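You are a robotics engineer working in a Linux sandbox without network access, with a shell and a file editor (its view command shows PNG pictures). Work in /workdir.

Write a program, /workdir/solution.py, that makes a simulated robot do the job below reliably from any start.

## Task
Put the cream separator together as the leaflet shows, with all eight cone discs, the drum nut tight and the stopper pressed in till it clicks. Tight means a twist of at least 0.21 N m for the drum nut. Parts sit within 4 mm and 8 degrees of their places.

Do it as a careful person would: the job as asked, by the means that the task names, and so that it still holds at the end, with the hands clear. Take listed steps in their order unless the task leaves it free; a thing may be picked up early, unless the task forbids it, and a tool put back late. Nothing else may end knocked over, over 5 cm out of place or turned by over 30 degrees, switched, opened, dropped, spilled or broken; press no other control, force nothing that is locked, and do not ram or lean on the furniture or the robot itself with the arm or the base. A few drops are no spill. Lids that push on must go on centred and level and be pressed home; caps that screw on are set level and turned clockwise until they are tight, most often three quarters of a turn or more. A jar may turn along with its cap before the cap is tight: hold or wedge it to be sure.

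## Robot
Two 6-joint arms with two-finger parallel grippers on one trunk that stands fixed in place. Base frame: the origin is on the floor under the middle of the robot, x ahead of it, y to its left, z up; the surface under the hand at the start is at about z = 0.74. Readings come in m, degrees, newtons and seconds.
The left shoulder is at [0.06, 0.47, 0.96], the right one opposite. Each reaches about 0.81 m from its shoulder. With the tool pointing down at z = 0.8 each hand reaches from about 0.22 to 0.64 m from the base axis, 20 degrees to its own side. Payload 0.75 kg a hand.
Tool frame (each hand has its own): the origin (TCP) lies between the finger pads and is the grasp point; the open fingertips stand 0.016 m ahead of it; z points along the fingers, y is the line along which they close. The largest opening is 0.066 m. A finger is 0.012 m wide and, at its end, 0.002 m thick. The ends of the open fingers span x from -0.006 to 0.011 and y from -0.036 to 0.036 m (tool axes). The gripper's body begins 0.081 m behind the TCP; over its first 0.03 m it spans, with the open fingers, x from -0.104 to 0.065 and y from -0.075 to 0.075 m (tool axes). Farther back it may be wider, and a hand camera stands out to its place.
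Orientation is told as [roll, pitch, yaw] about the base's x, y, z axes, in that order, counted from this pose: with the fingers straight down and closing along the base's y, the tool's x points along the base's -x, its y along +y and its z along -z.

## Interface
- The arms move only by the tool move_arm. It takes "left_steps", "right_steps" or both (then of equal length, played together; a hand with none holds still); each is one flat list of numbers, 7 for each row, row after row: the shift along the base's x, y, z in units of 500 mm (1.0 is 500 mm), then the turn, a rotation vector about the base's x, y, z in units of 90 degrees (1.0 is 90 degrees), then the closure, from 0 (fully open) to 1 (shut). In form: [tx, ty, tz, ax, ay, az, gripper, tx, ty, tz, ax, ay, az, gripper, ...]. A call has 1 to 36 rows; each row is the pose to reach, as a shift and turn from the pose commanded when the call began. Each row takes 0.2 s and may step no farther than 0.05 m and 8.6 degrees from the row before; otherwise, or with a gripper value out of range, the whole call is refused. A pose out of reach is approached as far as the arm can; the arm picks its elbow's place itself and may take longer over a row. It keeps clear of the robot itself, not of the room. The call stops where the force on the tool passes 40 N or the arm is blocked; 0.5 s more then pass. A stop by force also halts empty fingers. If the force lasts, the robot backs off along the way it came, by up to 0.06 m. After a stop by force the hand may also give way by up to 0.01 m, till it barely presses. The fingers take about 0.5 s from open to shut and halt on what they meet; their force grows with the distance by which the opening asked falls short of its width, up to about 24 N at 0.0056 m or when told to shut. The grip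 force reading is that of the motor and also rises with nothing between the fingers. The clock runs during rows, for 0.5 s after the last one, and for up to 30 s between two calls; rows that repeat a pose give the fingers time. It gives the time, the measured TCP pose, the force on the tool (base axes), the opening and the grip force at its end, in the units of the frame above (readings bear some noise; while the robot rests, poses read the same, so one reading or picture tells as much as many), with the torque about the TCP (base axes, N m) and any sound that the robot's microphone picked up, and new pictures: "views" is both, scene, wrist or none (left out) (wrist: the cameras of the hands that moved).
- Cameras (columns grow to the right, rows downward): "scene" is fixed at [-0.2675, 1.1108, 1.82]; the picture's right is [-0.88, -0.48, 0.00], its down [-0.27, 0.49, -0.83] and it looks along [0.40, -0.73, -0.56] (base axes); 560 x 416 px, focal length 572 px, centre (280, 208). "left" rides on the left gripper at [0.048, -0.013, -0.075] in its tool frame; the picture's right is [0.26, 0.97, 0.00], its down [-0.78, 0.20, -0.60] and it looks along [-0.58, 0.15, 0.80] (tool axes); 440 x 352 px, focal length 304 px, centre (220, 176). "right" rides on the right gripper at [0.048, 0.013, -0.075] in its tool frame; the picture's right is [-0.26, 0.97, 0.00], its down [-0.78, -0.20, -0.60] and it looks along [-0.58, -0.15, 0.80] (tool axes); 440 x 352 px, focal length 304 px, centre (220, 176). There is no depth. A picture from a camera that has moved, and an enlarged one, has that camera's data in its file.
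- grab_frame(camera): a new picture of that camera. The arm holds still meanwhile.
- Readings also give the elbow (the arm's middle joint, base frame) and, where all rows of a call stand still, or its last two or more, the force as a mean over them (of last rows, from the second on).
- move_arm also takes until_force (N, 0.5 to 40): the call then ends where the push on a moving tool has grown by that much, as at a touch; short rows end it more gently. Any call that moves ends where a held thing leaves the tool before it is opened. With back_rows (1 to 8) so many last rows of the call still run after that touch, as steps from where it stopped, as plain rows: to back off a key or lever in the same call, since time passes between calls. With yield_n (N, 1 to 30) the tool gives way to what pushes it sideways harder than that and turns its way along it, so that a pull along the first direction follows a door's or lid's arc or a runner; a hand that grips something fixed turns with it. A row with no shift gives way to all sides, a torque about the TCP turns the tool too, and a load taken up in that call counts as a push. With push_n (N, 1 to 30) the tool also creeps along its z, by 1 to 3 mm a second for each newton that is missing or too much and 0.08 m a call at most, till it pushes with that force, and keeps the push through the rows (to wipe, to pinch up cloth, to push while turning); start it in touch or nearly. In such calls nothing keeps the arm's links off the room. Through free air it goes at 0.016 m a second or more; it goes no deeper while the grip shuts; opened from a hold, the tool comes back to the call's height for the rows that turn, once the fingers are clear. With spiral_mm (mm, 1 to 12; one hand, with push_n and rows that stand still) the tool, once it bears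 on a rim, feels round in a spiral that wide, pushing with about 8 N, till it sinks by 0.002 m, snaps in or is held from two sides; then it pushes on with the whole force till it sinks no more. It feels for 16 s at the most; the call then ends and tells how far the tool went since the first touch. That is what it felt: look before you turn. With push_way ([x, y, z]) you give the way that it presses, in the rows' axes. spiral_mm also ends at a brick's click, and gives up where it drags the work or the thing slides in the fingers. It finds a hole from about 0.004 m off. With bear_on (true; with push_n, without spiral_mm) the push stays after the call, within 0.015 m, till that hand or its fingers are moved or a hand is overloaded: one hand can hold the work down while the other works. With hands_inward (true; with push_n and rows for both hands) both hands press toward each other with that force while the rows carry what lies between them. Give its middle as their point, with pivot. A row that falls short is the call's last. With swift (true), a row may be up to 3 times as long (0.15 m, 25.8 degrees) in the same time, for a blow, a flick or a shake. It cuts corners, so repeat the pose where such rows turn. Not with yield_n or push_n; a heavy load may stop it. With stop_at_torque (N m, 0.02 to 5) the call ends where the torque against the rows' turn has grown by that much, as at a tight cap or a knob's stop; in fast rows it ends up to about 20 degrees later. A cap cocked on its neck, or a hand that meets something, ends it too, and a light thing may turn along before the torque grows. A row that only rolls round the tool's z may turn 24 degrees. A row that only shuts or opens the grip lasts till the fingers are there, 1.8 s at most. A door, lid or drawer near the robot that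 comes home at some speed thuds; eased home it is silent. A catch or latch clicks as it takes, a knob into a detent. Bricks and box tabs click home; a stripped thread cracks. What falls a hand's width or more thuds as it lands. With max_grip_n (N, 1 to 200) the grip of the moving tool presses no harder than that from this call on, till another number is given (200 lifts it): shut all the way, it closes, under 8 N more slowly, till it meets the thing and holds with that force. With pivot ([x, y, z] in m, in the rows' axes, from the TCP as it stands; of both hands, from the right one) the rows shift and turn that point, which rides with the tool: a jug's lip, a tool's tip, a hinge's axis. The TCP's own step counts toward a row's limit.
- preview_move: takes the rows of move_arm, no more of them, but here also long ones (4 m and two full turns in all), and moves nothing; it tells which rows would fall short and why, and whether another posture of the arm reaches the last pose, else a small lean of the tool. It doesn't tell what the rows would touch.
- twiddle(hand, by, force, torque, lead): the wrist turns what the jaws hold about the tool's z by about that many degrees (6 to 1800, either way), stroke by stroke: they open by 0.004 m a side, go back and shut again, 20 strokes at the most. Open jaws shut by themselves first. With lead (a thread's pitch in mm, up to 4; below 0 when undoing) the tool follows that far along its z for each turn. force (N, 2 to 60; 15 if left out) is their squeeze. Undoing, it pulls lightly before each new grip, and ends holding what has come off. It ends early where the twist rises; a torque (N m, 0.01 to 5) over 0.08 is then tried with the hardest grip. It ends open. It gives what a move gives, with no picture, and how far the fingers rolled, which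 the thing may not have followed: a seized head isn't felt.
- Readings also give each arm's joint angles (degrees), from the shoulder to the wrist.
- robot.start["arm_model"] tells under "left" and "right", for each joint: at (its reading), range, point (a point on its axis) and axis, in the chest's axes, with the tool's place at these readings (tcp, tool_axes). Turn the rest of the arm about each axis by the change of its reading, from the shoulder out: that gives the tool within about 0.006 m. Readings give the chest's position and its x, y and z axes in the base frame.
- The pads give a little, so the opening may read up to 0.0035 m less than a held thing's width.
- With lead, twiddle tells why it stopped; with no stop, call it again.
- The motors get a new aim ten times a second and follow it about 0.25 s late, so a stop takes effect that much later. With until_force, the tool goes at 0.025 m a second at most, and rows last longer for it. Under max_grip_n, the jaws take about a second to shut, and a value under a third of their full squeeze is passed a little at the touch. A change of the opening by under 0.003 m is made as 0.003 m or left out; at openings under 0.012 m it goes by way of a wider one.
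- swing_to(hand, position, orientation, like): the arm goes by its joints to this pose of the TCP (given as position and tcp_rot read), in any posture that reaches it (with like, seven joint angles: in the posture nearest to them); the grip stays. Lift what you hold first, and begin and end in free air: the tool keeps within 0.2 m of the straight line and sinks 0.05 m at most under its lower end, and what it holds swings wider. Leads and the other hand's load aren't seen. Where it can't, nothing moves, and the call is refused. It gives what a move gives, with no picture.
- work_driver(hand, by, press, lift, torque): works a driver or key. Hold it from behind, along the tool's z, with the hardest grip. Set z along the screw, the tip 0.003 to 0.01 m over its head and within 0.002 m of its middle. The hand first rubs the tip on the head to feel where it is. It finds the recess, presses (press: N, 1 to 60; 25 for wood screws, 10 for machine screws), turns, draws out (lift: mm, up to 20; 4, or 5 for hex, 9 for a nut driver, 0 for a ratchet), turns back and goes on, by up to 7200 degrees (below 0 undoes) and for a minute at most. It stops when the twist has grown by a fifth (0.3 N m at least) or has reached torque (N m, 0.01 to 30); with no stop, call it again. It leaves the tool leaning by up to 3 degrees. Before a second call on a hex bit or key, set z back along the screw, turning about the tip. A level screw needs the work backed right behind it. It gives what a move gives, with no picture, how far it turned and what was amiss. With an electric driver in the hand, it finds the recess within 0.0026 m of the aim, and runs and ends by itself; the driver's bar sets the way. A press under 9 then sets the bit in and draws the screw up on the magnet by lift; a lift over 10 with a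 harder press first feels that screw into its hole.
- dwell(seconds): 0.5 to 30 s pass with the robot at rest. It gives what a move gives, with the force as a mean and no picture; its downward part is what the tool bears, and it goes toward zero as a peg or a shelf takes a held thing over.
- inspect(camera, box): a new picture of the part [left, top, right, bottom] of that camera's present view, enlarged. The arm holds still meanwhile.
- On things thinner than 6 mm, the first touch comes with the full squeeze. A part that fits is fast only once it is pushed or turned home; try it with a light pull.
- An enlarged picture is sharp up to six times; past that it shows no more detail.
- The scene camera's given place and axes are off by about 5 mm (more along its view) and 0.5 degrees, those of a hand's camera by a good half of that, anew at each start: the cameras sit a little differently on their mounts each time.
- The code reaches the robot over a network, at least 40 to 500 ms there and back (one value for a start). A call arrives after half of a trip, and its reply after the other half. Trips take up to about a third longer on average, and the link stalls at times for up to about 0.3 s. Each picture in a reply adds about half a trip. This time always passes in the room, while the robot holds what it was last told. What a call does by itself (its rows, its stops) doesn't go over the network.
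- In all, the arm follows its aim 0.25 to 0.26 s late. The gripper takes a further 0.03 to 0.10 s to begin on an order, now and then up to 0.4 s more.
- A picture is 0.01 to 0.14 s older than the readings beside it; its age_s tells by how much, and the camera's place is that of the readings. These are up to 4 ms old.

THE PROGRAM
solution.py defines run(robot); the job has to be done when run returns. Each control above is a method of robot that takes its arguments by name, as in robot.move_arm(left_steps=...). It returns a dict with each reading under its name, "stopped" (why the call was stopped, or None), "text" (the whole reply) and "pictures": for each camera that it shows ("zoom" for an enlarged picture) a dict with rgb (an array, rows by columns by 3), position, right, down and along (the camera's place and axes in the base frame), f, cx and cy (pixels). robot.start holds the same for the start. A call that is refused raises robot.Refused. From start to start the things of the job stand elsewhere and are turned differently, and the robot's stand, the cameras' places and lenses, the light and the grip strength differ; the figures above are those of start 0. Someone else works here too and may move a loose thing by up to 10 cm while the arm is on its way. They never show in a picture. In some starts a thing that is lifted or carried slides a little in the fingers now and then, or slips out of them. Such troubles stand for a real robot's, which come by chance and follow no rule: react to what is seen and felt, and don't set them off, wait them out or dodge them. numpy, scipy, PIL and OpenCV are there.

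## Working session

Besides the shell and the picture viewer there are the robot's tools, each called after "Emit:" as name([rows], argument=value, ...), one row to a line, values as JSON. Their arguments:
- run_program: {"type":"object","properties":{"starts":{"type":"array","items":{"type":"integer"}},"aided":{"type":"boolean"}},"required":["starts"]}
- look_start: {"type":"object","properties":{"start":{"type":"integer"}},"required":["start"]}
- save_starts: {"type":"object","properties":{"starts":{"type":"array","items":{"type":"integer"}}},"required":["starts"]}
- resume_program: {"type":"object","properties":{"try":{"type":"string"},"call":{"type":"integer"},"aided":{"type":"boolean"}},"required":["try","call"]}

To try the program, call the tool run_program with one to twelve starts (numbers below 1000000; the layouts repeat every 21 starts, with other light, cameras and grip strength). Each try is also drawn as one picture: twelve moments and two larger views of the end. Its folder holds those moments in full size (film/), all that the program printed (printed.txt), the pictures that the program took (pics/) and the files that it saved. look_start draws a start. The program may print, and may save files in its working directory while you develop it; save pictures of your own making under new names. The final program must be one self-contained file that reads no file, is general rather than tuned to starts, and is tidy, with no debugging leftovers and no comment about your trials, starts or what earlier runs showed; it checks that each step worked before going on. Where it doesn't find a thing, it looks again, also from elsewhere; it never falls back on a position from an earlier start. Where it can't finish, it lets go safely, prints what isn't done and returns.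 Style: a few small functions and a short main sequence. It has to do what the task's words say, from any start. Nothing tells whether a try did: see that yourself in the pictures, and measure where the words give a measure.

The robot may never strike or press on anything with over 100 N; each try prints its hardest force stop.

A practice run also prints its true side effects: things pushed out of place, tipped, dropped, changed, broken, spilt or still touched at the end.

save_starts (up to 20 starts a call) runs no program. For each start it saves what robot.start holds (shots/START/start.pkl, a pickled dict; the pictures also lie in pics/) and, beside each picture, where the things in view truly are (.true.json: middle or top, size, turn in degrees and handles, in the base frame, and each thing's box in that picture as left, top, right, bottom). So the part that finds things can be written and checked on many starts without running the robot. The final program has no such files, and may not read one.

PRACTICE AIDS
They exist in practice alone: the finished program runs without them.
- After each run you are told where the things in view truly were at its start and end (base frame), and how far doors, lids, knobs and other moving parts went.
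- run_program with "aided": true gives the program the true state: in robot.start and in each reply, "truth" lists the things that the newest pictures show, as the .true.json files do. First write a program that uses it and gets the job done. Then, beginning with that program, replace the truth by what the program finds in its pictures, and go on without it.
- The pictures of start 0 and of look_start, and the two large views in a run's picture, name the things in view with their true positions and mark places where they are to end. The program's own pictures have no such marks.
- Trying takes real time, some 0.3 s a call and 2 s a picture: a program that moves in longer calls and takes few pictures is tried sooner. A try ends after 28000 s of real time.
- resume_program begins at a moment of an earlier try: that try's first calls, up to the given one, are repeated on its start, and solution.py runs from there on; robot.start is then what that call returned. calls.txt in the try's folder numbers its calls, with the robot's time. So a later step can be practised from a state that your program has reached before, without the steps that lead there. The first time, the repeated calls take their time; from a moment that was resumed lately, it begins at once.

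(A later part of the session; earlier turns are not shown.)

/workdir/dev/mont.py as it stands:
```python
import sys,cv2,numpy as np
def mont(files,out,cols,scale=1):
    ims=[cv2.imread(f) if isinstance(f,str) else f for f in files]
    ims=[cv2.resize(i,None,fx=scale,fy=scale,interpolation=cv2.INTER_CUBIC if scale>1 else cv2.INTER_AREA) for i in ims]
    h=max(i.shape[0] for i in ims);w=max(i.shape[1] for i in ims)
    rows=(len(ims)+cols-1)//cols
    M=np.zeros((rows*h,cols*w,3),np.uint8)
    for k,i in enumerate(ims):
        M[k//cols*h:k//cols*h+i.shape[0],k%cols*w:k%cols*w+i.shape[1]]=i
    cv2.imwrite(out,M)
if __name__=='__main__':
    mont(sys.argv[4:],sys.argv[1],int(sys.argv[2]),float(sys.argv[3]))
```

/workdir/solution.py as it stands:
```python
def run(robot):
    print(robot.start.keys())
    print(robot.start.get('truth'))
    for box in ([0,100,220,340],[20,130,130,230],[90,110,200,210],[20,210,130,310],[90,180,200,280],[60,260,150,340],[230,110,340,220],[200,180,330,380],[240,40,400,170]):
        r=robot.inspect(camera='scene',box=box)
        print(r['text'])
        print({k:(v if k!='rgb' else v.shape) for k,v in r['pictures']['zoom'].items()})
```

View /workdir/dev/m.png

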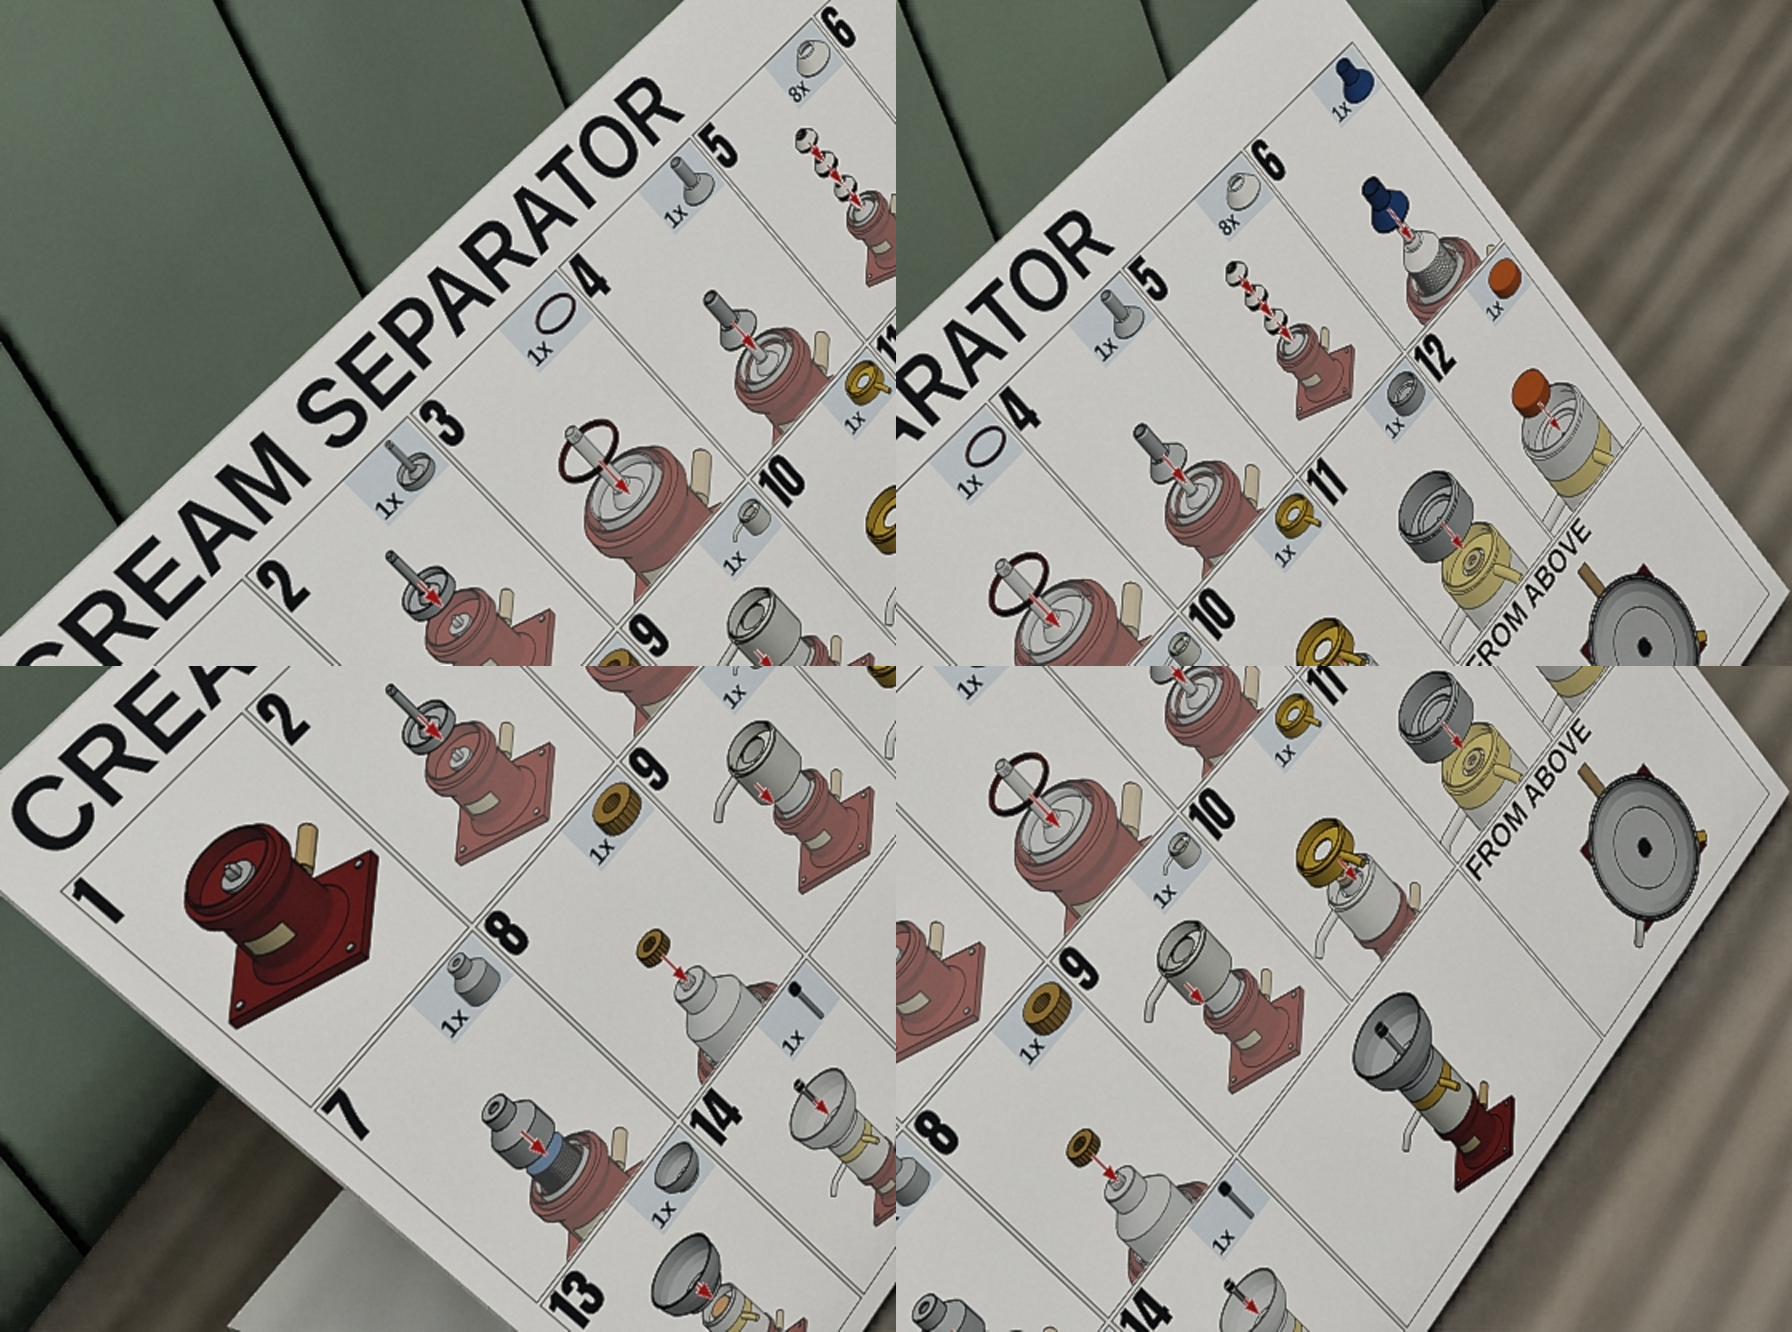

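View /workdir/dev/m2.png

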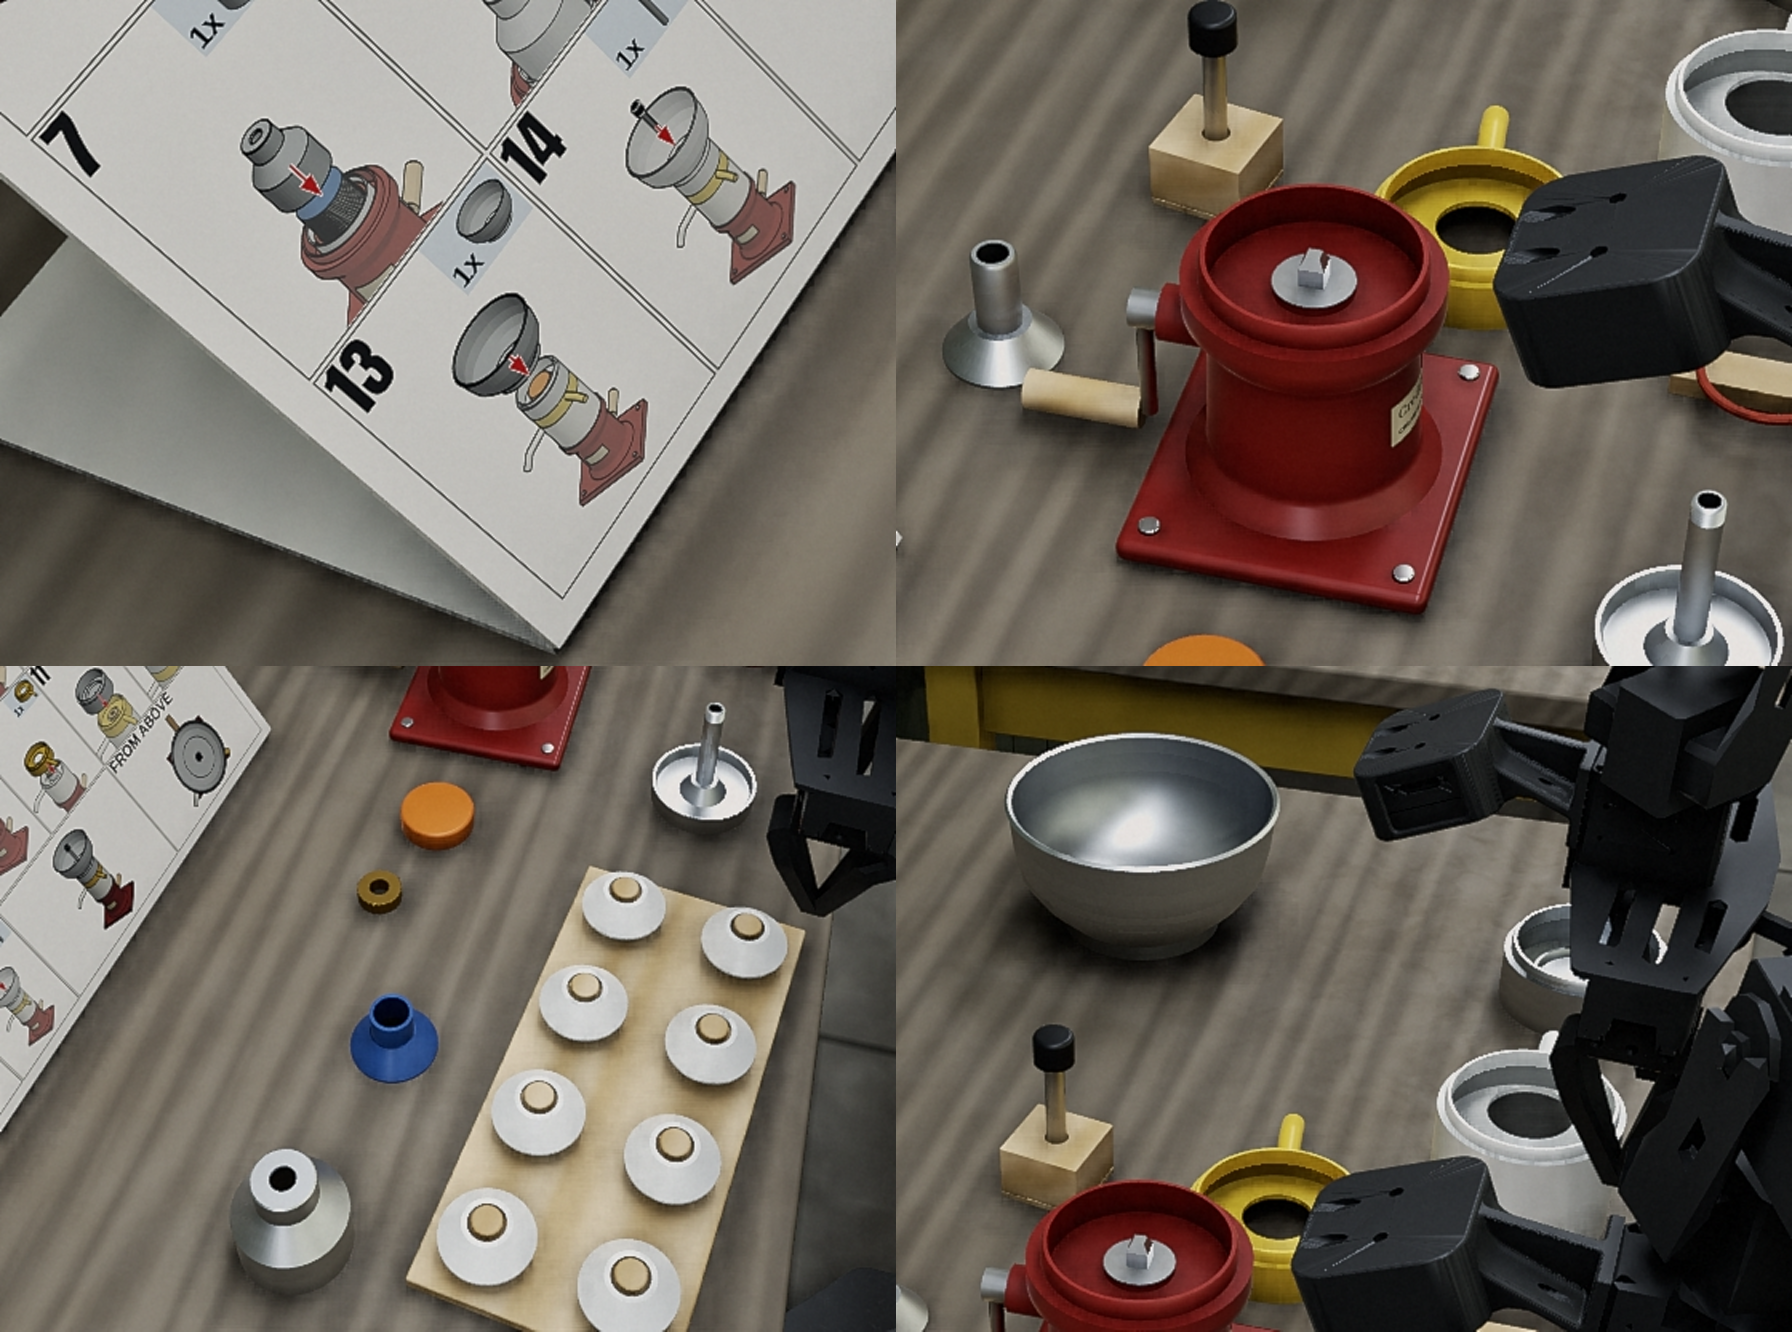

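View /workdir/runs/003_start1/film.png

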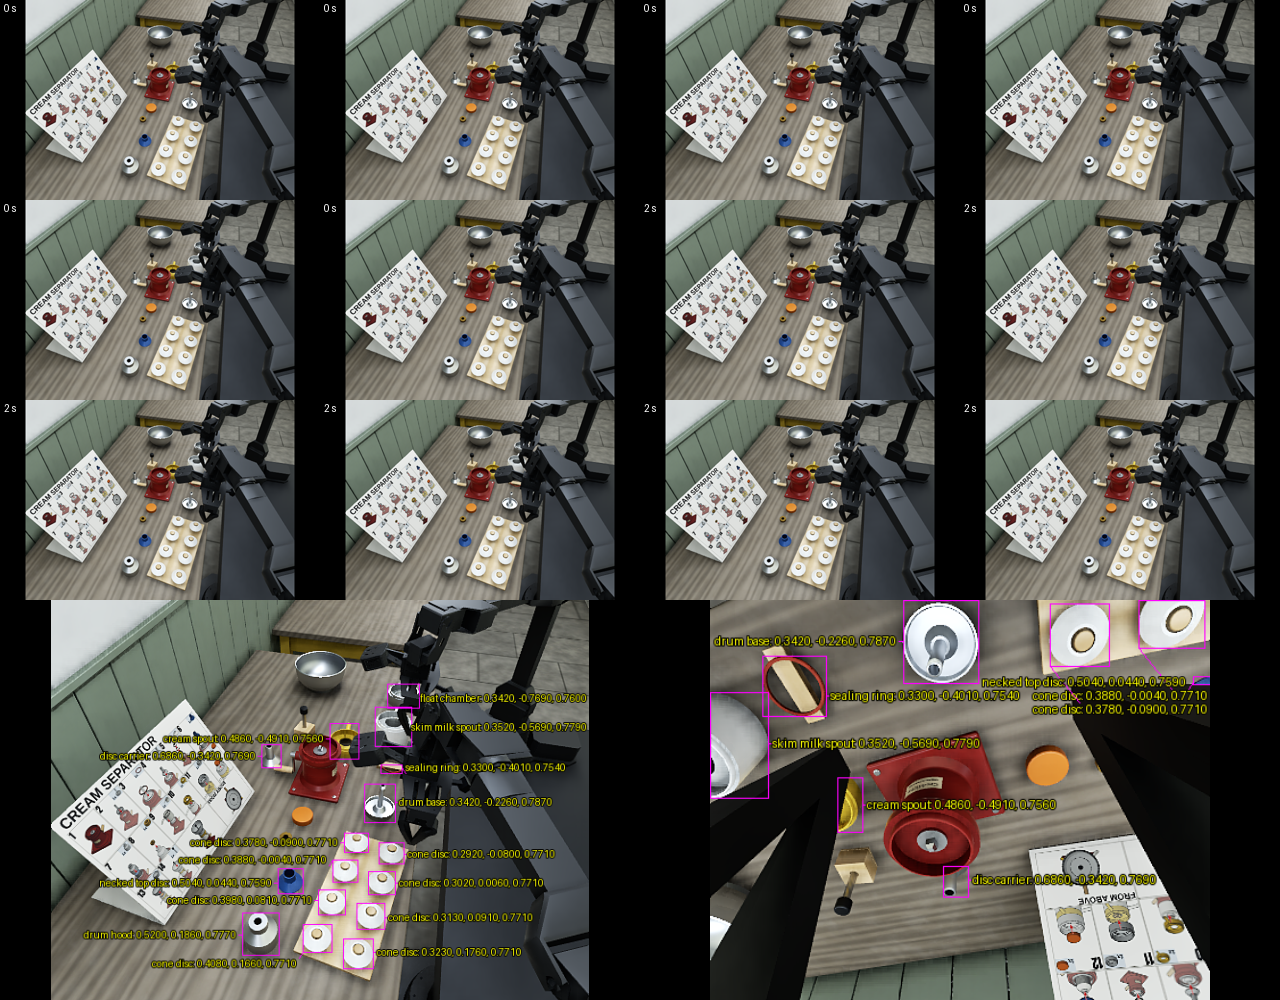

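```bash
cd /workdir; python3 - <<'E'
import json,pickle,numpy as np
for s in range(20):
    d=pickle.load(open(f'shots/{s}/start.pkl','rb'))
    T={}
    for c in ('scene','right','left'):
        for t in json.load(open(f'shots/{s}/pics/000_{c}.true.json'))['things']:
            T[(t['name'],tuple(t['centre']))]=t
    p=d['pictures']['scene']
    print(s,'cam',np.round(p['position'],2),p['f'],d['pictures']['right']['f'],d['pictures']['left']['f'], d['chest position'], d['arm_model']['right']['point'][1])
    out=[]
    for (n,c),t in T.items():
        dr=np.hypot(c[0]-.06,c[1]+.47);dl=np.hypot(c[0]-.06,c[1]-.47)
        if n=='cone disc': out.append(f'd{dr:.2f}/{dl:.2f}')
        else: out.append(f"{n.split()[0][:5]}{n.split()[-1][:4]}({c[0]:.2f},{c[1]:.2f},{t['foot_top_z'][0]:.3f}) R{dr:.2f}")
    print('   ',' '.join(out))
E
python3 dev/mont.py dev/m.png 3 1 shots/{9,10,11,12,13,14,15,16,17,18,19}/pics/000_scene.png
```

```text
0 cam [-0.27  1.11  1.82] 571.5 304.5 304.5 [0.0001, 0.0001, 0.96] [0.06, -0.47, 0.0]
    drumbase(0.26,-0.20,0.740) R0.34 sealiring(0.33,-0.30,0.752) R0.32 disccarr(0.44,-0.05,0.740) R0.56 d0.67/0.35 d0.59/0.43 d0.51/0.51 d0.43/0.59 d0.70/0.40 d0.62/0.47 d0.55/0.54 d0.48/0.62 neckedisc(0.61,-0.01,0.740) R0.72 drumhood(0.49,0.12,0.740) R0.73 skimspou(0.35,-0.48,0.740) R0.29 creamspou(0.71,-0.31,0.740) R0.67 floatcham(0.38,-0.82,0.740) R0.47
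1 cam [0.31 0.52 1.55] 423.3 304.5 304.5 [-0.0001, -0.0, 0.96] [0.06, -0.47, 0.0]
    drumbase(0.34,-0.23,0.740) R0.37 sealiring(0.33,-0.40,0.752) R0.28 disccarr(0.69,-0.34,0.740) R0.64 d0.70/0.39 d0.62/0.46 d0.53/0.52 d0.45/0.60 d0.72/0.46 d0.65/0.52 d0.57/0.58 d0.50/0.64 neckedisc(0.50,0.04,0.740) R0.68 drumhood(0.52,0.19,0.740) R0.80 skimspou(0.35,-0.57,0.740) R0.31 creamspou(0.49,-0.49,0.740) R0.43 floatcham(0.34,-0.77,0.740) R0.41
2 cam [0.09 0.44 1.77] 368.4 304.5 304.5 [-0.0001, -0.0, 0.9599] [0.06, -0.47, 0.0]
    drumbase(0.34,0.00,0.740) R0.55 sealiring(0.26,-0.13,0.752) R0.39 disccarr(0.54,0.07,0.740) R0.72 d0.89/0.23 d0.81/0.27 d0.73/0.32 d0.64/0.39 d0.91/0.32 d0.83/0.34 d0.75/0.39 d0.67/0.44 neckedisc(0.50,0.34,0.740) R0.92 drumhood(0.48,0.21,0.740) R0.80 skimspou(0.28,-0.32,0.740) R0.27 creamspou(0.48,-0.22,0.740) R0.48 floatcham(0.45,-0.45,0.740) R0.39
3 cam [-0.04 -0.98  1.46] 441.8 304.5 304.5 [-0.0001, -0.0002, 0.9599] [0.06, -0.47, 0.0]
    drumbase(0.32,-0.11,0.740) R0.44 sealiring(0.33,-0.23,0.752) R0.36 disccarr(0.53,0.26,0.740) R0.86 d0.77/0.31 d0.69/0.38 d0.61/0.45 d0.54/0.53 d0.80/0.38 d0.73/0.43 d0.66/0.50 d0.59/0.57 neckedisc(0.64,0.17,0.740) R0.86 drumhood(0.52,0.15,0.740) R0.77 skimspou(0.32,-0.40,0.740) R0.27 creamspou(0.50,-0.31,0.740) R0.47 floatcham(0.47,-0.59,0.740) R0.43
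4 cam [-0.72 -1.9   2.23] 571.5 304.5 304.5 [0.0001, -0.0, 0.96] [0.06, -0.47, 0.0]
    drumbase(0.31,-0.20,0.740) R0.37 sealiring(0.33,-0.33,0.752) R0.30 disccarr(0.60,-0.04,0.740) R0.69 d0.72/0.32 d0.63/0.39 d0.55/0.46 d0.47/0.54 d0.74/0.39 d0.66/0.44 d0.58/0.51 d0.50/0.58 neckedisc(0.64,-0.19,0.740) R0.64 drumhood(0.58,0.19,0.740) R0.84 skimspou(0.28,-0.50,0.740) R0.23 creamspou(0.48,-0.45,0.740) R0.42 floatcham(0.40,-0.79,0.740) R0.47
5 cam [0.12 0.79 1.84] 571.5 304.5 304.5 [-0.0, -0.0, 0.9598] [0.06, -0.47, 0.0]
    drumbase(0.33,-0.16,0.740) R0.41 sealiring(0.32,-0.27,0.752) R0.32 disccarr(0.63,-0.03,0.740) R0.72 d0.76/0.33 d0.68/0.39 d0.60/0.46 d0.52/0.54 d0.79/0.39 d0.71/0.45 d0.64/0.51 d0.57/0.58 neckedisc(0.61,0.08,0.740) R0.78 drumhood(0.53,0.24,0.740) R0.85 skimspou(0.34,-0.42,0.740) R0.29 creamspou(0.53,-0.45,0.740) R0.47 floatcham(0.35,-0.71,0.740) R0.38
6 cam [-0.42 -1.5   1.87] 571.5 304.5 304.5 [0.0001, 0.0001, 0.96] [0.06, -0.47, 0.0]
    drumbase(0.33,-0.10,0.740) R0.45 sealiring(0.33,-0.22,0.752) R0.37 disccarr(0.59,-0.09,0.740) R0.65 d0.76/0.28 d0.68/0.35 d0.59/0.42 d0.51/0.50 d0.79/0.34 d0.71/0.40 d0.63/0.47 d0.55/0.54 neckedisc(0.49,-0.01,0.740) R0.63 drumhood(0.44,0.19,0.740) R0.76 skimspou(0.29,-0.42,0.740) R0.23 creamspou(0.45,-0.36,0.740) R0.40 floatcham(0.47,-0.62,0.740) R0.44
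7 cam [-0.71 -1.31  1.94] 571.5 304.5 304.5 [-0.0002, 0.0001, 0.96] [0.06, -0.47, 0.0]
    drumbase(0.26,-0.19,0.740) R0.34 sealiring(0.30,-0.33,0.752) R0.28 disccarr(0.67,-0.29,0.740) R0.64 d0.71/0.33 d0.63/0.40 d0.55/0.48 d0.47/0.56 d0.74/0.38 d0.66/0.45 d0.59/0.52 d0.52/0.59 neckedisc(0.45,0.26,0.740) R0.83 drumhood(0.46,-0.07,0.740) R0.57 skimspou(0.28,-0.52,0.740) R0.23 creamspou(0.47,-0.44,0.740) R0.41 floatcham(0.42,-0.79,0.740) R0.48
8 cam [0.15 0.93 1.7 ] 571.5 304.5 304.5 [-0.0001, -0.0, 0.96] [0.06, -0.47, 0.0]
    drumbase(0.32,-0.12,0.740) R0.44 sealiring(0.27,-0.21,0.752) R0.33 disccarr(0.63,-0.18,0.740) R0.64 d0.74/0.29 d0.66/0.36 d0.58/0.44 d0.50/0.52 d0.77/0.35 d0.69/0.41 d0.61/0.48 d0.54/0.55 neckedisc(0.56,0.01,0.740) R0.69 drumhood(0.49,0.14,0.740) R0.74 skimspou(0.28,-0.36,0.740) R0.24 creamspou(0.43,-0.37,0.740) R0.39 floatcham(0.39,-0.58,0.740) R0.35
9 cam [0.23 0.68 1.98] 555.8 304.5 304.5 [-0.0, 0.0001, 0.96] [0.06, -0.47, 0.0]
    drumbase(0.32,-0.12,0.740) R0.44 sealiring(0.38,-0.25,0.752) R0.39 disccarr(0.68,-0.26,0.740) R0.65 d0.77/0.32 d0.69/0.38 d0.61/0.45 d0.54/0.53 d0.81/0.39 d0.73/0.44 d0.65/0.51 d0.58/0.57 neckedisc(0.56,0.01,0.740) R0.70 drumhood(0.66,0.14,0.740) R0.85 skimspou(0.35,-0.43,0.740) R0.29 creamspou(0.55,-0.40,0.740) R0.50 floatcham(0.39,-0.62,0.740) R0.36
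10 cam [-0.   1.4  1.8] 571.5 304.5 304.5 [-0.0001, 0.0, 0.96] [0.06, -0.47, 0.0]
    drumbase(0.29,-0.01,0.740) R0.52 sealiring(0.34,-0.12,0.752) R0.45 disccarr(0.59,0.06,0.740) R0.75 d0.88/0.25 d0.79/0.29 d0.71/0.34 d0.62/0.41 d0.90/0.33 d0.81/0.36 d0.73/0.41 d0.65/0.46 neckedisc(0.57,0.31,0.740) R0.93 drumhood(0.47,0.28,0.740) R0.86 skimspou(0.28,-0.32,0.740) R0.27 creamspou(0.53,-0.28,0.740) R0.51 milkfloa(0.62,0.17,0.740) R0.86
11 cam [-0.11  0.19  1.73] 468.8 304.5 304.5 [0.0003, 0.0, 0.96] [0.06, -0.47, 0.0]
    drumbase(0.28,-0.30,0.740) R0.27 sealiring(0.28,-0.45,0.752) R0.22 disccarr(0.59,-0.21,0.740) R0.59 d0.58/0.46 d0.51/0.54 d0.43/0.62 d0.36/0.70 d0.63/0.51 d0.55/0.58 d0.49/0.65 d0.43/0.73 neckedisc(0.63,-0.41,0.740) R0.57 drumhood(0.32,0.19,0.740) R0.70 skimspou(0.29,-0.59,0.740) R0.26 creamspou(0.46,-0.58,0.740) R0.41 floatcham(0.35,-0.79,0.740) R0.43
12 cam [0.28 0.6  1.53] 443.9 304.5 304.5 [0.0001, 0.0002, 0.96] [0.06, -0.47, 0.0]
    drumbase(0.31,-0.15,0.740) R0.40 sealiring(0.37,-0.26,0.752) R0.37 disccarr(0.61,0.09,0.740) R0.78 d0.75/0.35 d0.67/0.41 d0.60/0.48 d0.52/0.56 d0.79/0.41 d0.71/0.47 d0.64/0.53 d0.57/0.60 neckedisc(0.55,-0.04,0.740) R0.65 drumhood(0.52,0.26,0.740) R0.86 skimspou(0.34,-0.45,0.740) R0.28 creamspou(0.49,-0.41,0.740) R0.44 floatcham(0.38,-0.63,0.740) R0.36
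13 cam [-0.24  0.22  1.44] 518.8 304.5 304.5 [-0.0002, -0.0, 0.9601] [0.06, -0.47, 0.0]
    drumbase(0.29,-0.29,0.740) R0.29 sealiring(0.28,-0.42,0.752) R0.22 disccarr(0.65,-0.44,0.740) R0.59 d0.64/0.46 d0.56/0.53 d0.49/0.60 d0.41/0.68 d0.68/0.52 d0.60/0.58 d0.54/0.65 d0.47/0.72 neckedisc(0.56,-0.04,0.740) R0.66 drumhood(0.58,0.06,0.740) R0.74 skimspou(0.30,-0.59,0.740) R0.27 creamspou(0.49,-0.60,0.740) R0.45 floatcham(0.42,-0.85,0.740) R0.53
14 cam [0.05 0.24 1.79] 407.7 304.5 304.5 [0.0001, -0.0, 0.96] [0.06, -0.47, 0.0]
    drumbase(0.31,-0.21,0.740) R0.36 sealiring(0.31,-0.32,0.752) R0.29 disccarr(0.61,-0.32,0.740) R0.57 d0.67/0.36 d0.59/0.44 d0.51/0.52 d0.44/0.60 d0.70/0.41 d0.63/0.48 d0.56/0.56 d0.49/0.63 neckedisc(0.49,-0.01,0.740) R0.63 drumhood(0.56,0.17,0.740) R0.81 skimspou(0.30,-0.46,0.740) R0.25 creamspou(0.44,-0.47,0.740) R0.38 floatcham(0.33,-0.68,0.740) R0.35
15 cam [-0.04 -1.04  1.54] 480.3 304.5 304.5 [-0.0001, 0.0001, 0.96] [0.06, -0.47, 0.0]
    drumbase(0.30,-0.22,0.740) R0.35 sealiring(0.36,-0.33,0.752) R0.33 disccarr(0.56,0.04,0.740) R0.71 d0.70/0.40 d0.61/0.47 d0.54/0.54 d0.46/0.61 d0.73/0.47 d0.65/0.52 d0.58/0.59 d0.51/0.66 neckedisc(0.54,0.14,0.740) R0.78 drumhood(0.52,-0.06,0.740) R0.62 skimspou(0.32,-0.51,0.740) R0.26 creamspou(0.46,-0.51,0.740) R0.40 floatcham(0.50,-0.79,0.740) R0.54
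16 cam [ 0.04 -0.99  1.48] 437.4 304.5 304.5 [-0.0001, 0.0, 0.96] [0.06, -0.47, 0.0]
    drumbase(0.30,-0.12,0.740) R0.43 sealiring(0.35,-0.26,0.752) R0.35 disccarr(0.70,-0.20,0.740) R0.69 d0.76/0.32 d0.68/0.39 d0.60/0.46 d0.53/0.53 d0.79/0.39 d0.72/0.45 d0.64/0.51 d0.57/0.58 neckedisc(0.53,0.12,0.740) R0.75 drumhood(0.56,0.01,0.740) R0.69 skimspou(0.34,-0.44,0.740) R0.28 creamspou(0.51,-0.45,0.740) R0.45 floatcham(0.39,-0.63,0.740) R0.37
17 cam [0.34 0.54 1.7 ] 446.1 304.5 304.5 [-0.0001, 0.0, 0.9601] [0.06, -0.47, 0.0]
    drumbase(0.39,-0.16,0.740) R0.45 sealiring(0.37,-0.28,0.752) R0.36 disccarr(0.62,0.04,0.740) R0.76 d0.77/0.32 d0.69/0.38 d0.61/0.46 d0.81/0.39 d0.73/0.44 d0.66/0.50 d0.59/0.57 neckedisc(0.69,-0.14,0.740) R0.71 drumhood(0.54,0.20,0.740) R0.82 skimspou(0.33,-0.44,0.740) R0.27 creamspou(0.51,-0.42,0.740) R0.46 floatcham(0.40,-0.63,0.740) R0.38 milkfloa(0.63,0.18,0.740) R0.86
18 cam [-0.15  1.19  2.11] 571.5 304.5 304.5 [0.0002, -0.0, 0.96] [0.06, -0.47, 0.0]
    drumbase(0.33,0.01,0.740) R0.55 sealiring(0.32,-0.10,0.752) R0.45 disccarr(0.56,0.16,0.740) R0.80 d0.90/0.22 d0.82/0.26 d0.73/0.32 d0.65/0.39 d0.93/0.30 d0.85/0.34 d0.77/0.38 d0.69/0.44 neckedisc(0.67,-0.09,0.740) R0.72 drumhood(0.47,0.33,0.740) R0.90 skimspou(0.27,-0.26,0.740) R0.30 creamspou(0.53,-0.29,0.740) R0.50 floatcham(0.34,-0.57,0.740) R0.30
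19 cam [-0.03 -1.35  1.66] 571.5 304.5 304.5 [-0.0001, -0.0, 0.9598] [0.06, -0.47, 0.0]
    drumbase(0.29,-0.16,0.740) R0.39 sealiring(0.30,-0.35,0.752) R0.27 disccarr(0.65,-0.21,0.740) R0.65 d0.72/0.35 d0.64/0.42 d0.56/0.49 d0.48/0.57 d0.75/0.41 d0.68/0.47 d0.60/0.54 d0.53/0.61 neckedisc(0.57,0.06,0.740) R0.73 drumhood(0.51,0.17,0.740) R0.78 skimspou(0.28,-0.53,0.740) R0.23 creamspou(0.51,-0.45,0.740) R0.45 floatcham(0.47,-0.66,0.740) R0.45
```

View /workdir/dev/m.png

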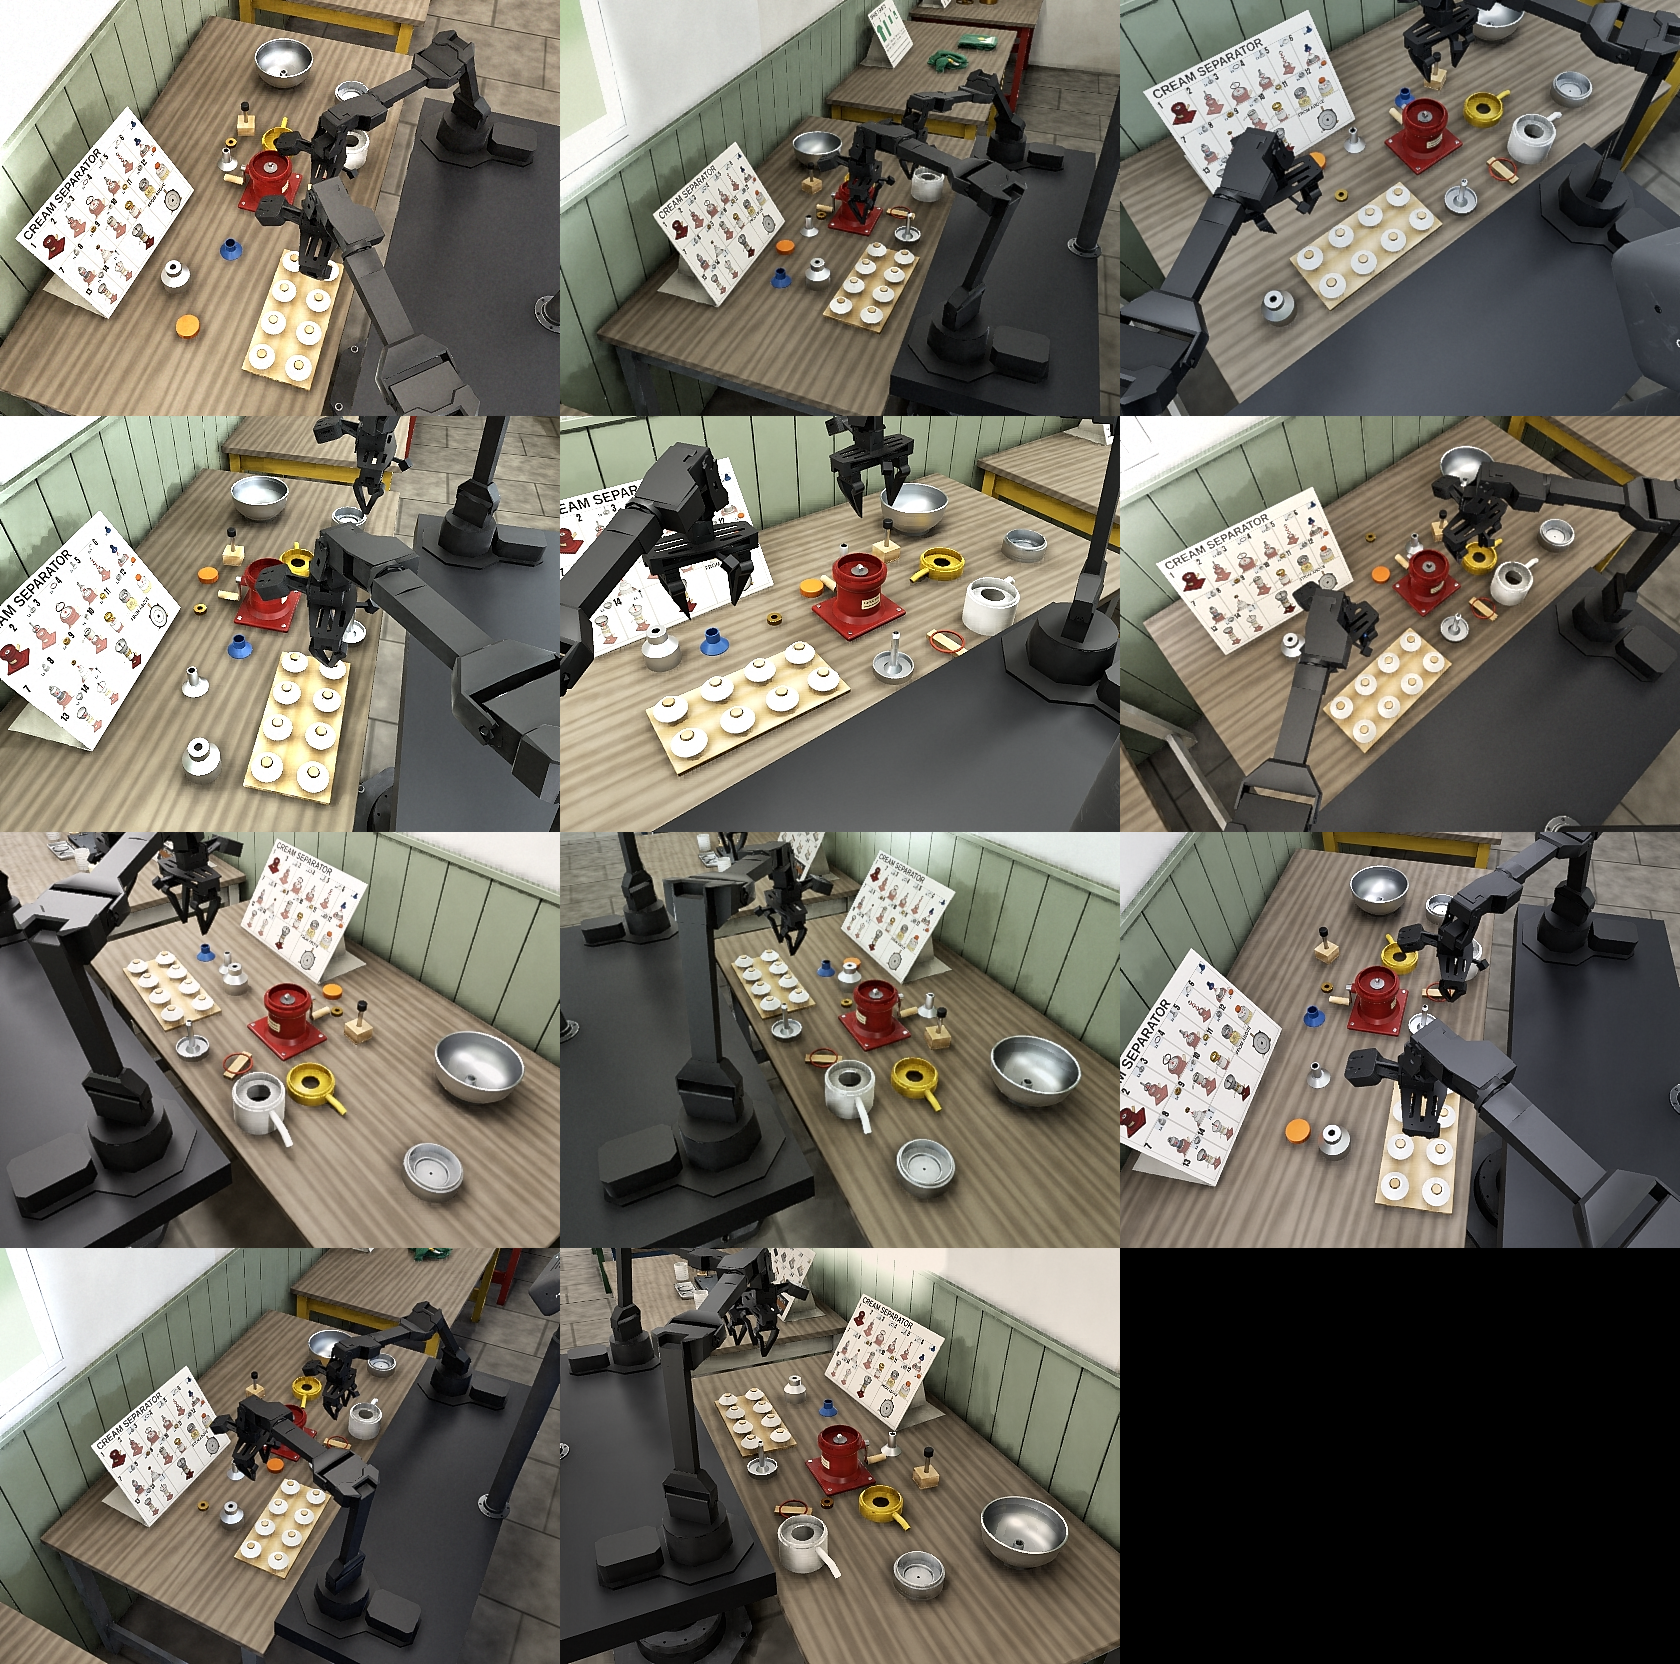

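```bash
cd /workdir; cat > dev/explib.py <<'E'
import numpy as np, pickle, time
from scipy.spatial.transform import Rotation as Rot
R0=np.diag([-1.,1,-1])
def R_of(rpy): return Rot.from_euler('xyz',rpy,degrees=True).as_matrix()@R0
def rpy_of(R): return Rot.from_matrix(R@R0).as_euler('xyz',degrees=True)
def Rz(a): return Rot.from_euler('z',a,degrees=True).as_matrix()
def Ry(a): return Rot.from_euler('y',a,degrees=True).as_matrix()
def Rx(a): return Rot.from_euler('x',a,degrees=True).as_matrix()
def tool(yaw,tilt=0,roll=0): return Rz(yaw)@Ry(-tilt)@Rx(roll)@R0
LOG=[]
class Arm:
    def __init__(s,robot,name):
        s.r=robot;s.n=name;s.last=robot.start;s.g=0
        s.cp,s.cR=s.pose()
    def pose(s): return np.array(s.last[s.n+'_position']),R_of(s.last[s.n+'_tcp_rot'])
    def q(s): return np.array(s.last[s.n+'_joint angles'])
    def go(s,p=None,R=None,g=None,step=.04,astep=7.5,hold=0,tag='',**kw):
        p=s.cp if p is None else np.array(p,float);R=s.cR if R is None else R
        if g is not None: s.g=g
        while True:
            d=p-s.cp;w=Rot.from_matrix(R@s.cR.T).as_rotvec(degrees=True)
            n=max(1,int(np.ceil(max(np.linalg.norm(d)/step,np.linalg.norm(w)/astep))))
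            m=min(n,36-hold)
            rows=[list(d*k/n/.5)+list(w*k/n/90)+[s.g] for k in range(1,m+1)]
            rows+=[rows[-1]]*hold
            k2=dict(kw)
            if m<n: k2.pop('views',None)
            t=time.time()
            s.last=s.r.move_arm(**{s.n+'_steps':[float(x) for r in rows for x in r]},**k2)
            s.cp=s.cp+d*m/n;s.cR=Rot.from_rotvec(w*m/n,degrees=True).as_matrix()@s.cR
            LOG.append(dict(arm=s.n,cp=s.cp,cR=s.cR,rep=s.last,tag=tag,real=time.time()-t))
            if s.last['stopped']: print('STOP',s.last['stopped']);break
            if m==n: break
        return s.last
    def pic(s,tag='',box=None,cam=None):
        t=time.time()
        r=s.r.inspect(camera=cam or s.n,box=box) if box else s.r.grab_frame(camera=cam or s.n)
        LOG.append(dict(arm=s.n,cp=s.cp,cR=s.cR,rep={**s.last,**r},tag=tag,real=time.time()-t))
        return r
    def show(s,tag=''):
        p,R=s.pose()
        print(tag,s.n,'err mm',np.round((p-s.cp)*1e3,1),'deg',np.round(Rot.from_matrix(R@s.cR.T).as_rotvec(degrees=True),1),'q',s.q(),'F',s.last[s.n+'_ft_force'],s.last[s.n+'_moment'],'gap',s.last[s.n+'_finger_gap'],s.last[s.n+'_finger_force'],'t',s.last['time_s'])
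def save(robot):
    pickle.dump(dict(start=robot.start,log=LOG),open('log.pkl','wb'))
E
cat > dev/e1.py <<'E'
def run(robot):
    L=Arm(robot,'left');R=Arm(robot,'right')
    try:
        L.go([.3,.5,1.05],tool(0));L.show()
        print(L.last['text'])
        R.go([.35,-.15,1.0],tool(40),views='wrist');R.show()
        print(R.last['text'])
        for ax in range(3):
            for sg in (1,-1):
                for k in range(8):
                    d=np.zeros(3);d[ax]=sg*.002
                    R.go(R.cp+d);R.show(f'ax{ax} {sg}')
        R.go(hold=10);R.show('hold')
        rng=np.random.default_rng(0)
        for k in range(40):
            tgt=np.array([.40,-.03,.76])+rng.uniform(-1,1,3)*[.05,.08,0]
            T=tool(rng.uniform(-10,110),rng.uniform(-20,25),rng.uniform(-12,12))
            along=T@np.array([-.58,-.15,.8])
            cam=tgt-along*rng.uniform(.32,.45)
            p=cam-T@np.array([.048,.013,-.075]);p[2]=max(p[2],.93)
            if np.hypot(p[0]-.06,p[1]+.47)<.2 or p[0]<.17: continue
            R.go(p,T,views='wrist',hold=2,tag='cal');R.show()
        print(R.last['text'])
    finally:
        save(robot)
        print('real',[round(l['real'],2) for l in LOG])
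E
cat dev/explib.py dev/e1.py > solution.py
```

```text
(no output)
```

Emit:
run_program(starts=[1], aided=true)

```text
start 1: the program ran to its end; ended at 149 s after 87 calls; force stops 0; side effects: none; picture: runs/004_start1/film.png
truly, at the start (base frame, m): drum base middle [0.342, -0.226, 0.787], turned 59.0 degrees; sealing ring middle [0.33, -0.401, 0.754], turned -92.0 degrees; disc carrier middle [0.686, -0.342, 0.769], turned -62.0 degrees; cone disc middle [0.323, 0.176, 0.771], turned -97.0 degrees; cone disc middle [0.313, 0.091, 0.771], turned -97.0 degrees; cone disc middle [0.302, 0.006, 0.771], turned -97.0 degrees; cone disc middle [0.292, -0.08, 0.771], turned -97.0 degrees; cone disc middle [0.408, 0.166, 0.771], turned -97.0 degrees; cone disc middle [0.398, 0.081, 0.771], turned -97.0 degrees; cone disc middle [0.388, -0.004, 0.771], turned -97.0 degrees; cone disc middle [0.378, -0.09, 0.771], turned -97.0 degrees; necked top disc middle [0.504, 0.044, 0.759], turned 164.0 degrees; drum hood middle [0.52, 0.186, 0.777], turned -91.0 degrees; skim milk spout middle [0.352, -0.569, 0.779], turned -91.0 degrees; cream spout middle [0.486, -0.491, 0.756], turned -83.0 degrees; float chamber middle [0.342, -0.769, 0.76], turned -100.0 degrees
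truly, at the end (base frame, m): drum base middle [0.342, -0.226, 0.787], turned 59.0 degrees; sealing ring middle [0.33, -0.401, 0.754], turned -92.0 degrees; disc carrier middle [0.686, -0.342, 0.769], turned -62.0 degrees; cone disc middle [0.323, 0.176, 0.771], turned -97.0 degrees; cone disc middle [0.313, 0.091, 0.771], turned -97.0 degrees; cone disc middle [0.302, 0.006, 0.771], turned -97.0 degrees; cone disc middle [0.292, -0.08, 0.771], turned -97.0 degrees; cone disc middle [0.408, 0.166, 0.771], turned -97.0 degrees; cone disc middle [0.398, 0.081, 0.771], turned -97.0 degrees; cone disc middle [0.388, -0.004, 0.771], turned -97.0 degrees; cone disc middle [0.378, -0.09, 0.771], turned -97.0 degrees; necked top disc middle [0.504, 0.044, 0.759], turned 164.0 degrees; drum hood middle [0.52, 0.186, 0.777], turned -91.0 degrees; skim milk spout middle [0.352, -0.569, 0.779], turned -91.0 degrees; cream spout middle [0.486, -0.491, 0.756], turned -83.0 degrees; float chamber middle [0.342, -0.769, 0.76], turned -100.0 degrees
[ 25.7 -84.5   1.3] deg [-4.8 -2.8 26.6] q [ 74.8  14.5   0.   88.8 -15.   74.6  42.2] F [-2.3, -8.5, -3.8] [0.11, 0.11, 0.11] gap 0.066 0.0 t 128.0
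 right err mm [ 23.1 -84.    3.4] deg [ 6.3 -3.6 25.2] q [  13.7   14.8    0.    91.7   21.    77.9 -123.2] F [-11.8, -2.3, -1.4] [-0.1, -0.13, -0.16] gap 0.066 0.1 t 131.8
 right err mm [ 27.4 -85.8   2.4] deg [-8.7 -3.  25.6] q [ 79.1  23.3   0.   85.1 -23.4  71.9  62.1] F [-2.2, -11.9, -0.7] [0.02, 0.11, 0.11] gap 0.066 0.1 t 136.0
 right err mm [ 26.8 -81.3   5.9] deg [-6.8 -5.1 25.4] q [ 73.8  -6.6   0.  126.  -26.9  48.6  23.6] F [2.5, 10.2, -0.4] [-0.07, 0.11, -0.24] gap 0.066 0.1 t 138.4
 right err mm [ 22.9 -82.9   4.6] deg [ 3.7  6.1 25.7] q [ 42.7  17.    0.   76.6  -4.3  90.4 -69.2] F [-10.0, -7.9, -4.5] [0.08, -0.12, -0.12] gap 0.066 0.1 t 141.2
 right err mm [ 28.6 -83.3   6.5] deg [-7.3 -7.2 25.1] q [ 68.9   1.7   0.  114.9 -19.8  51.9  62. ] F [3.6, 5.9, 2.8] [-0.16, 0.09, 0.03] gap 0.066 0.1 t 145.1
 right err mm [ 26.2 -81.2   5.2] deg [10.2  2.9 24.3] q [ 23.4  27.1   0.   53.5   9.5 111.6 -90.7] F [-16.3, -7.7, -7.5] [0.11, -0.1, -0.12] gap 0.066 0.0 t 149.1
time_s: 149.1
left_position: [0.2996, 0.5012, 1.0539]
left_tcp_rot: [-1.5, 0.2, 0.2]
left_ft_force: [0.9, 0.3, -0.2]
left_mean force: [-0.29, 0.07, -0.02]
left_moment: [-0.01, 0.04, 0.01]
left_finger_gap: 0.066
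left_finger_force: 0.1
left_joint angles: [-8.7, -21.9, 0.0, 113.3, 1.5, 89.1, -8.5]
left_elbow: [0.004, 0.4611, 1.2609]
right_position: [0.4545, -0.2661, 1.0559]
right_tcp_rot: [12.0, -9.6, 115.6]
right_ft_force: [-16.3, -7.7, -7.5]
right_mean force: [-14.11, -5.78, -6.23]
right_moment: [0.11, -0.1, -0.12]
right_finger_gap: 0.066
right_finger_force: 0.0
right_joint angles: [23.4, 27.1, 0.0, 53.5, 9.5, 111.6, -90.7]
right_elbow: [0.2339, -0.395, 1.2001]
right joints allow a turn about the tool's z of: [260.0, -80.0]
chest position: [-0.0001, -0.0, 0.96]
chest axes: [[1.0, 0.0, 0.0], [0.0, 1.0, 0.0], [0.0, 0.0, 1.0]]
real [0.7, 0.85, 0.26, 0.47, 0.28, 0.25, 0.24, 0.25, 0.24, 0.5, 0.29, 0.27, 0.28, 0.28, 0.3, 0.51, 0.27, 0.32, 0.3, 0.27, 0.28, 0.53, 0.26, 0.24, 0.24, 0.24, 0.27, 0.53, 0.25, 0.26, 0.28, 0.25, 0.25, 0.55, 0.25, 0.25, 0.25, 0.24, 0.24, 0.49, 0.24, 0.27, 0.25, 0.26, 0.53, 0.29, 0.28, 0.28, 0.26, 0.33, 0.83, 1.73, 1.17, 1.04, 1.14, 1.26, 0.9, 1.02, 1.44, 1.22, 1.77, 0.95, 1.16, 1.34, 1.45, 1.16, 1.45, 1.45, 1.23, 1.46, 0.92, 1.75, 0.91, 1.21, 1.42, 1.29, 1.09, 1.16, 1.14, 0.93, 1.45, 1.53, 1.56, 1.15, 1.15, 1.37, 1.29]
```

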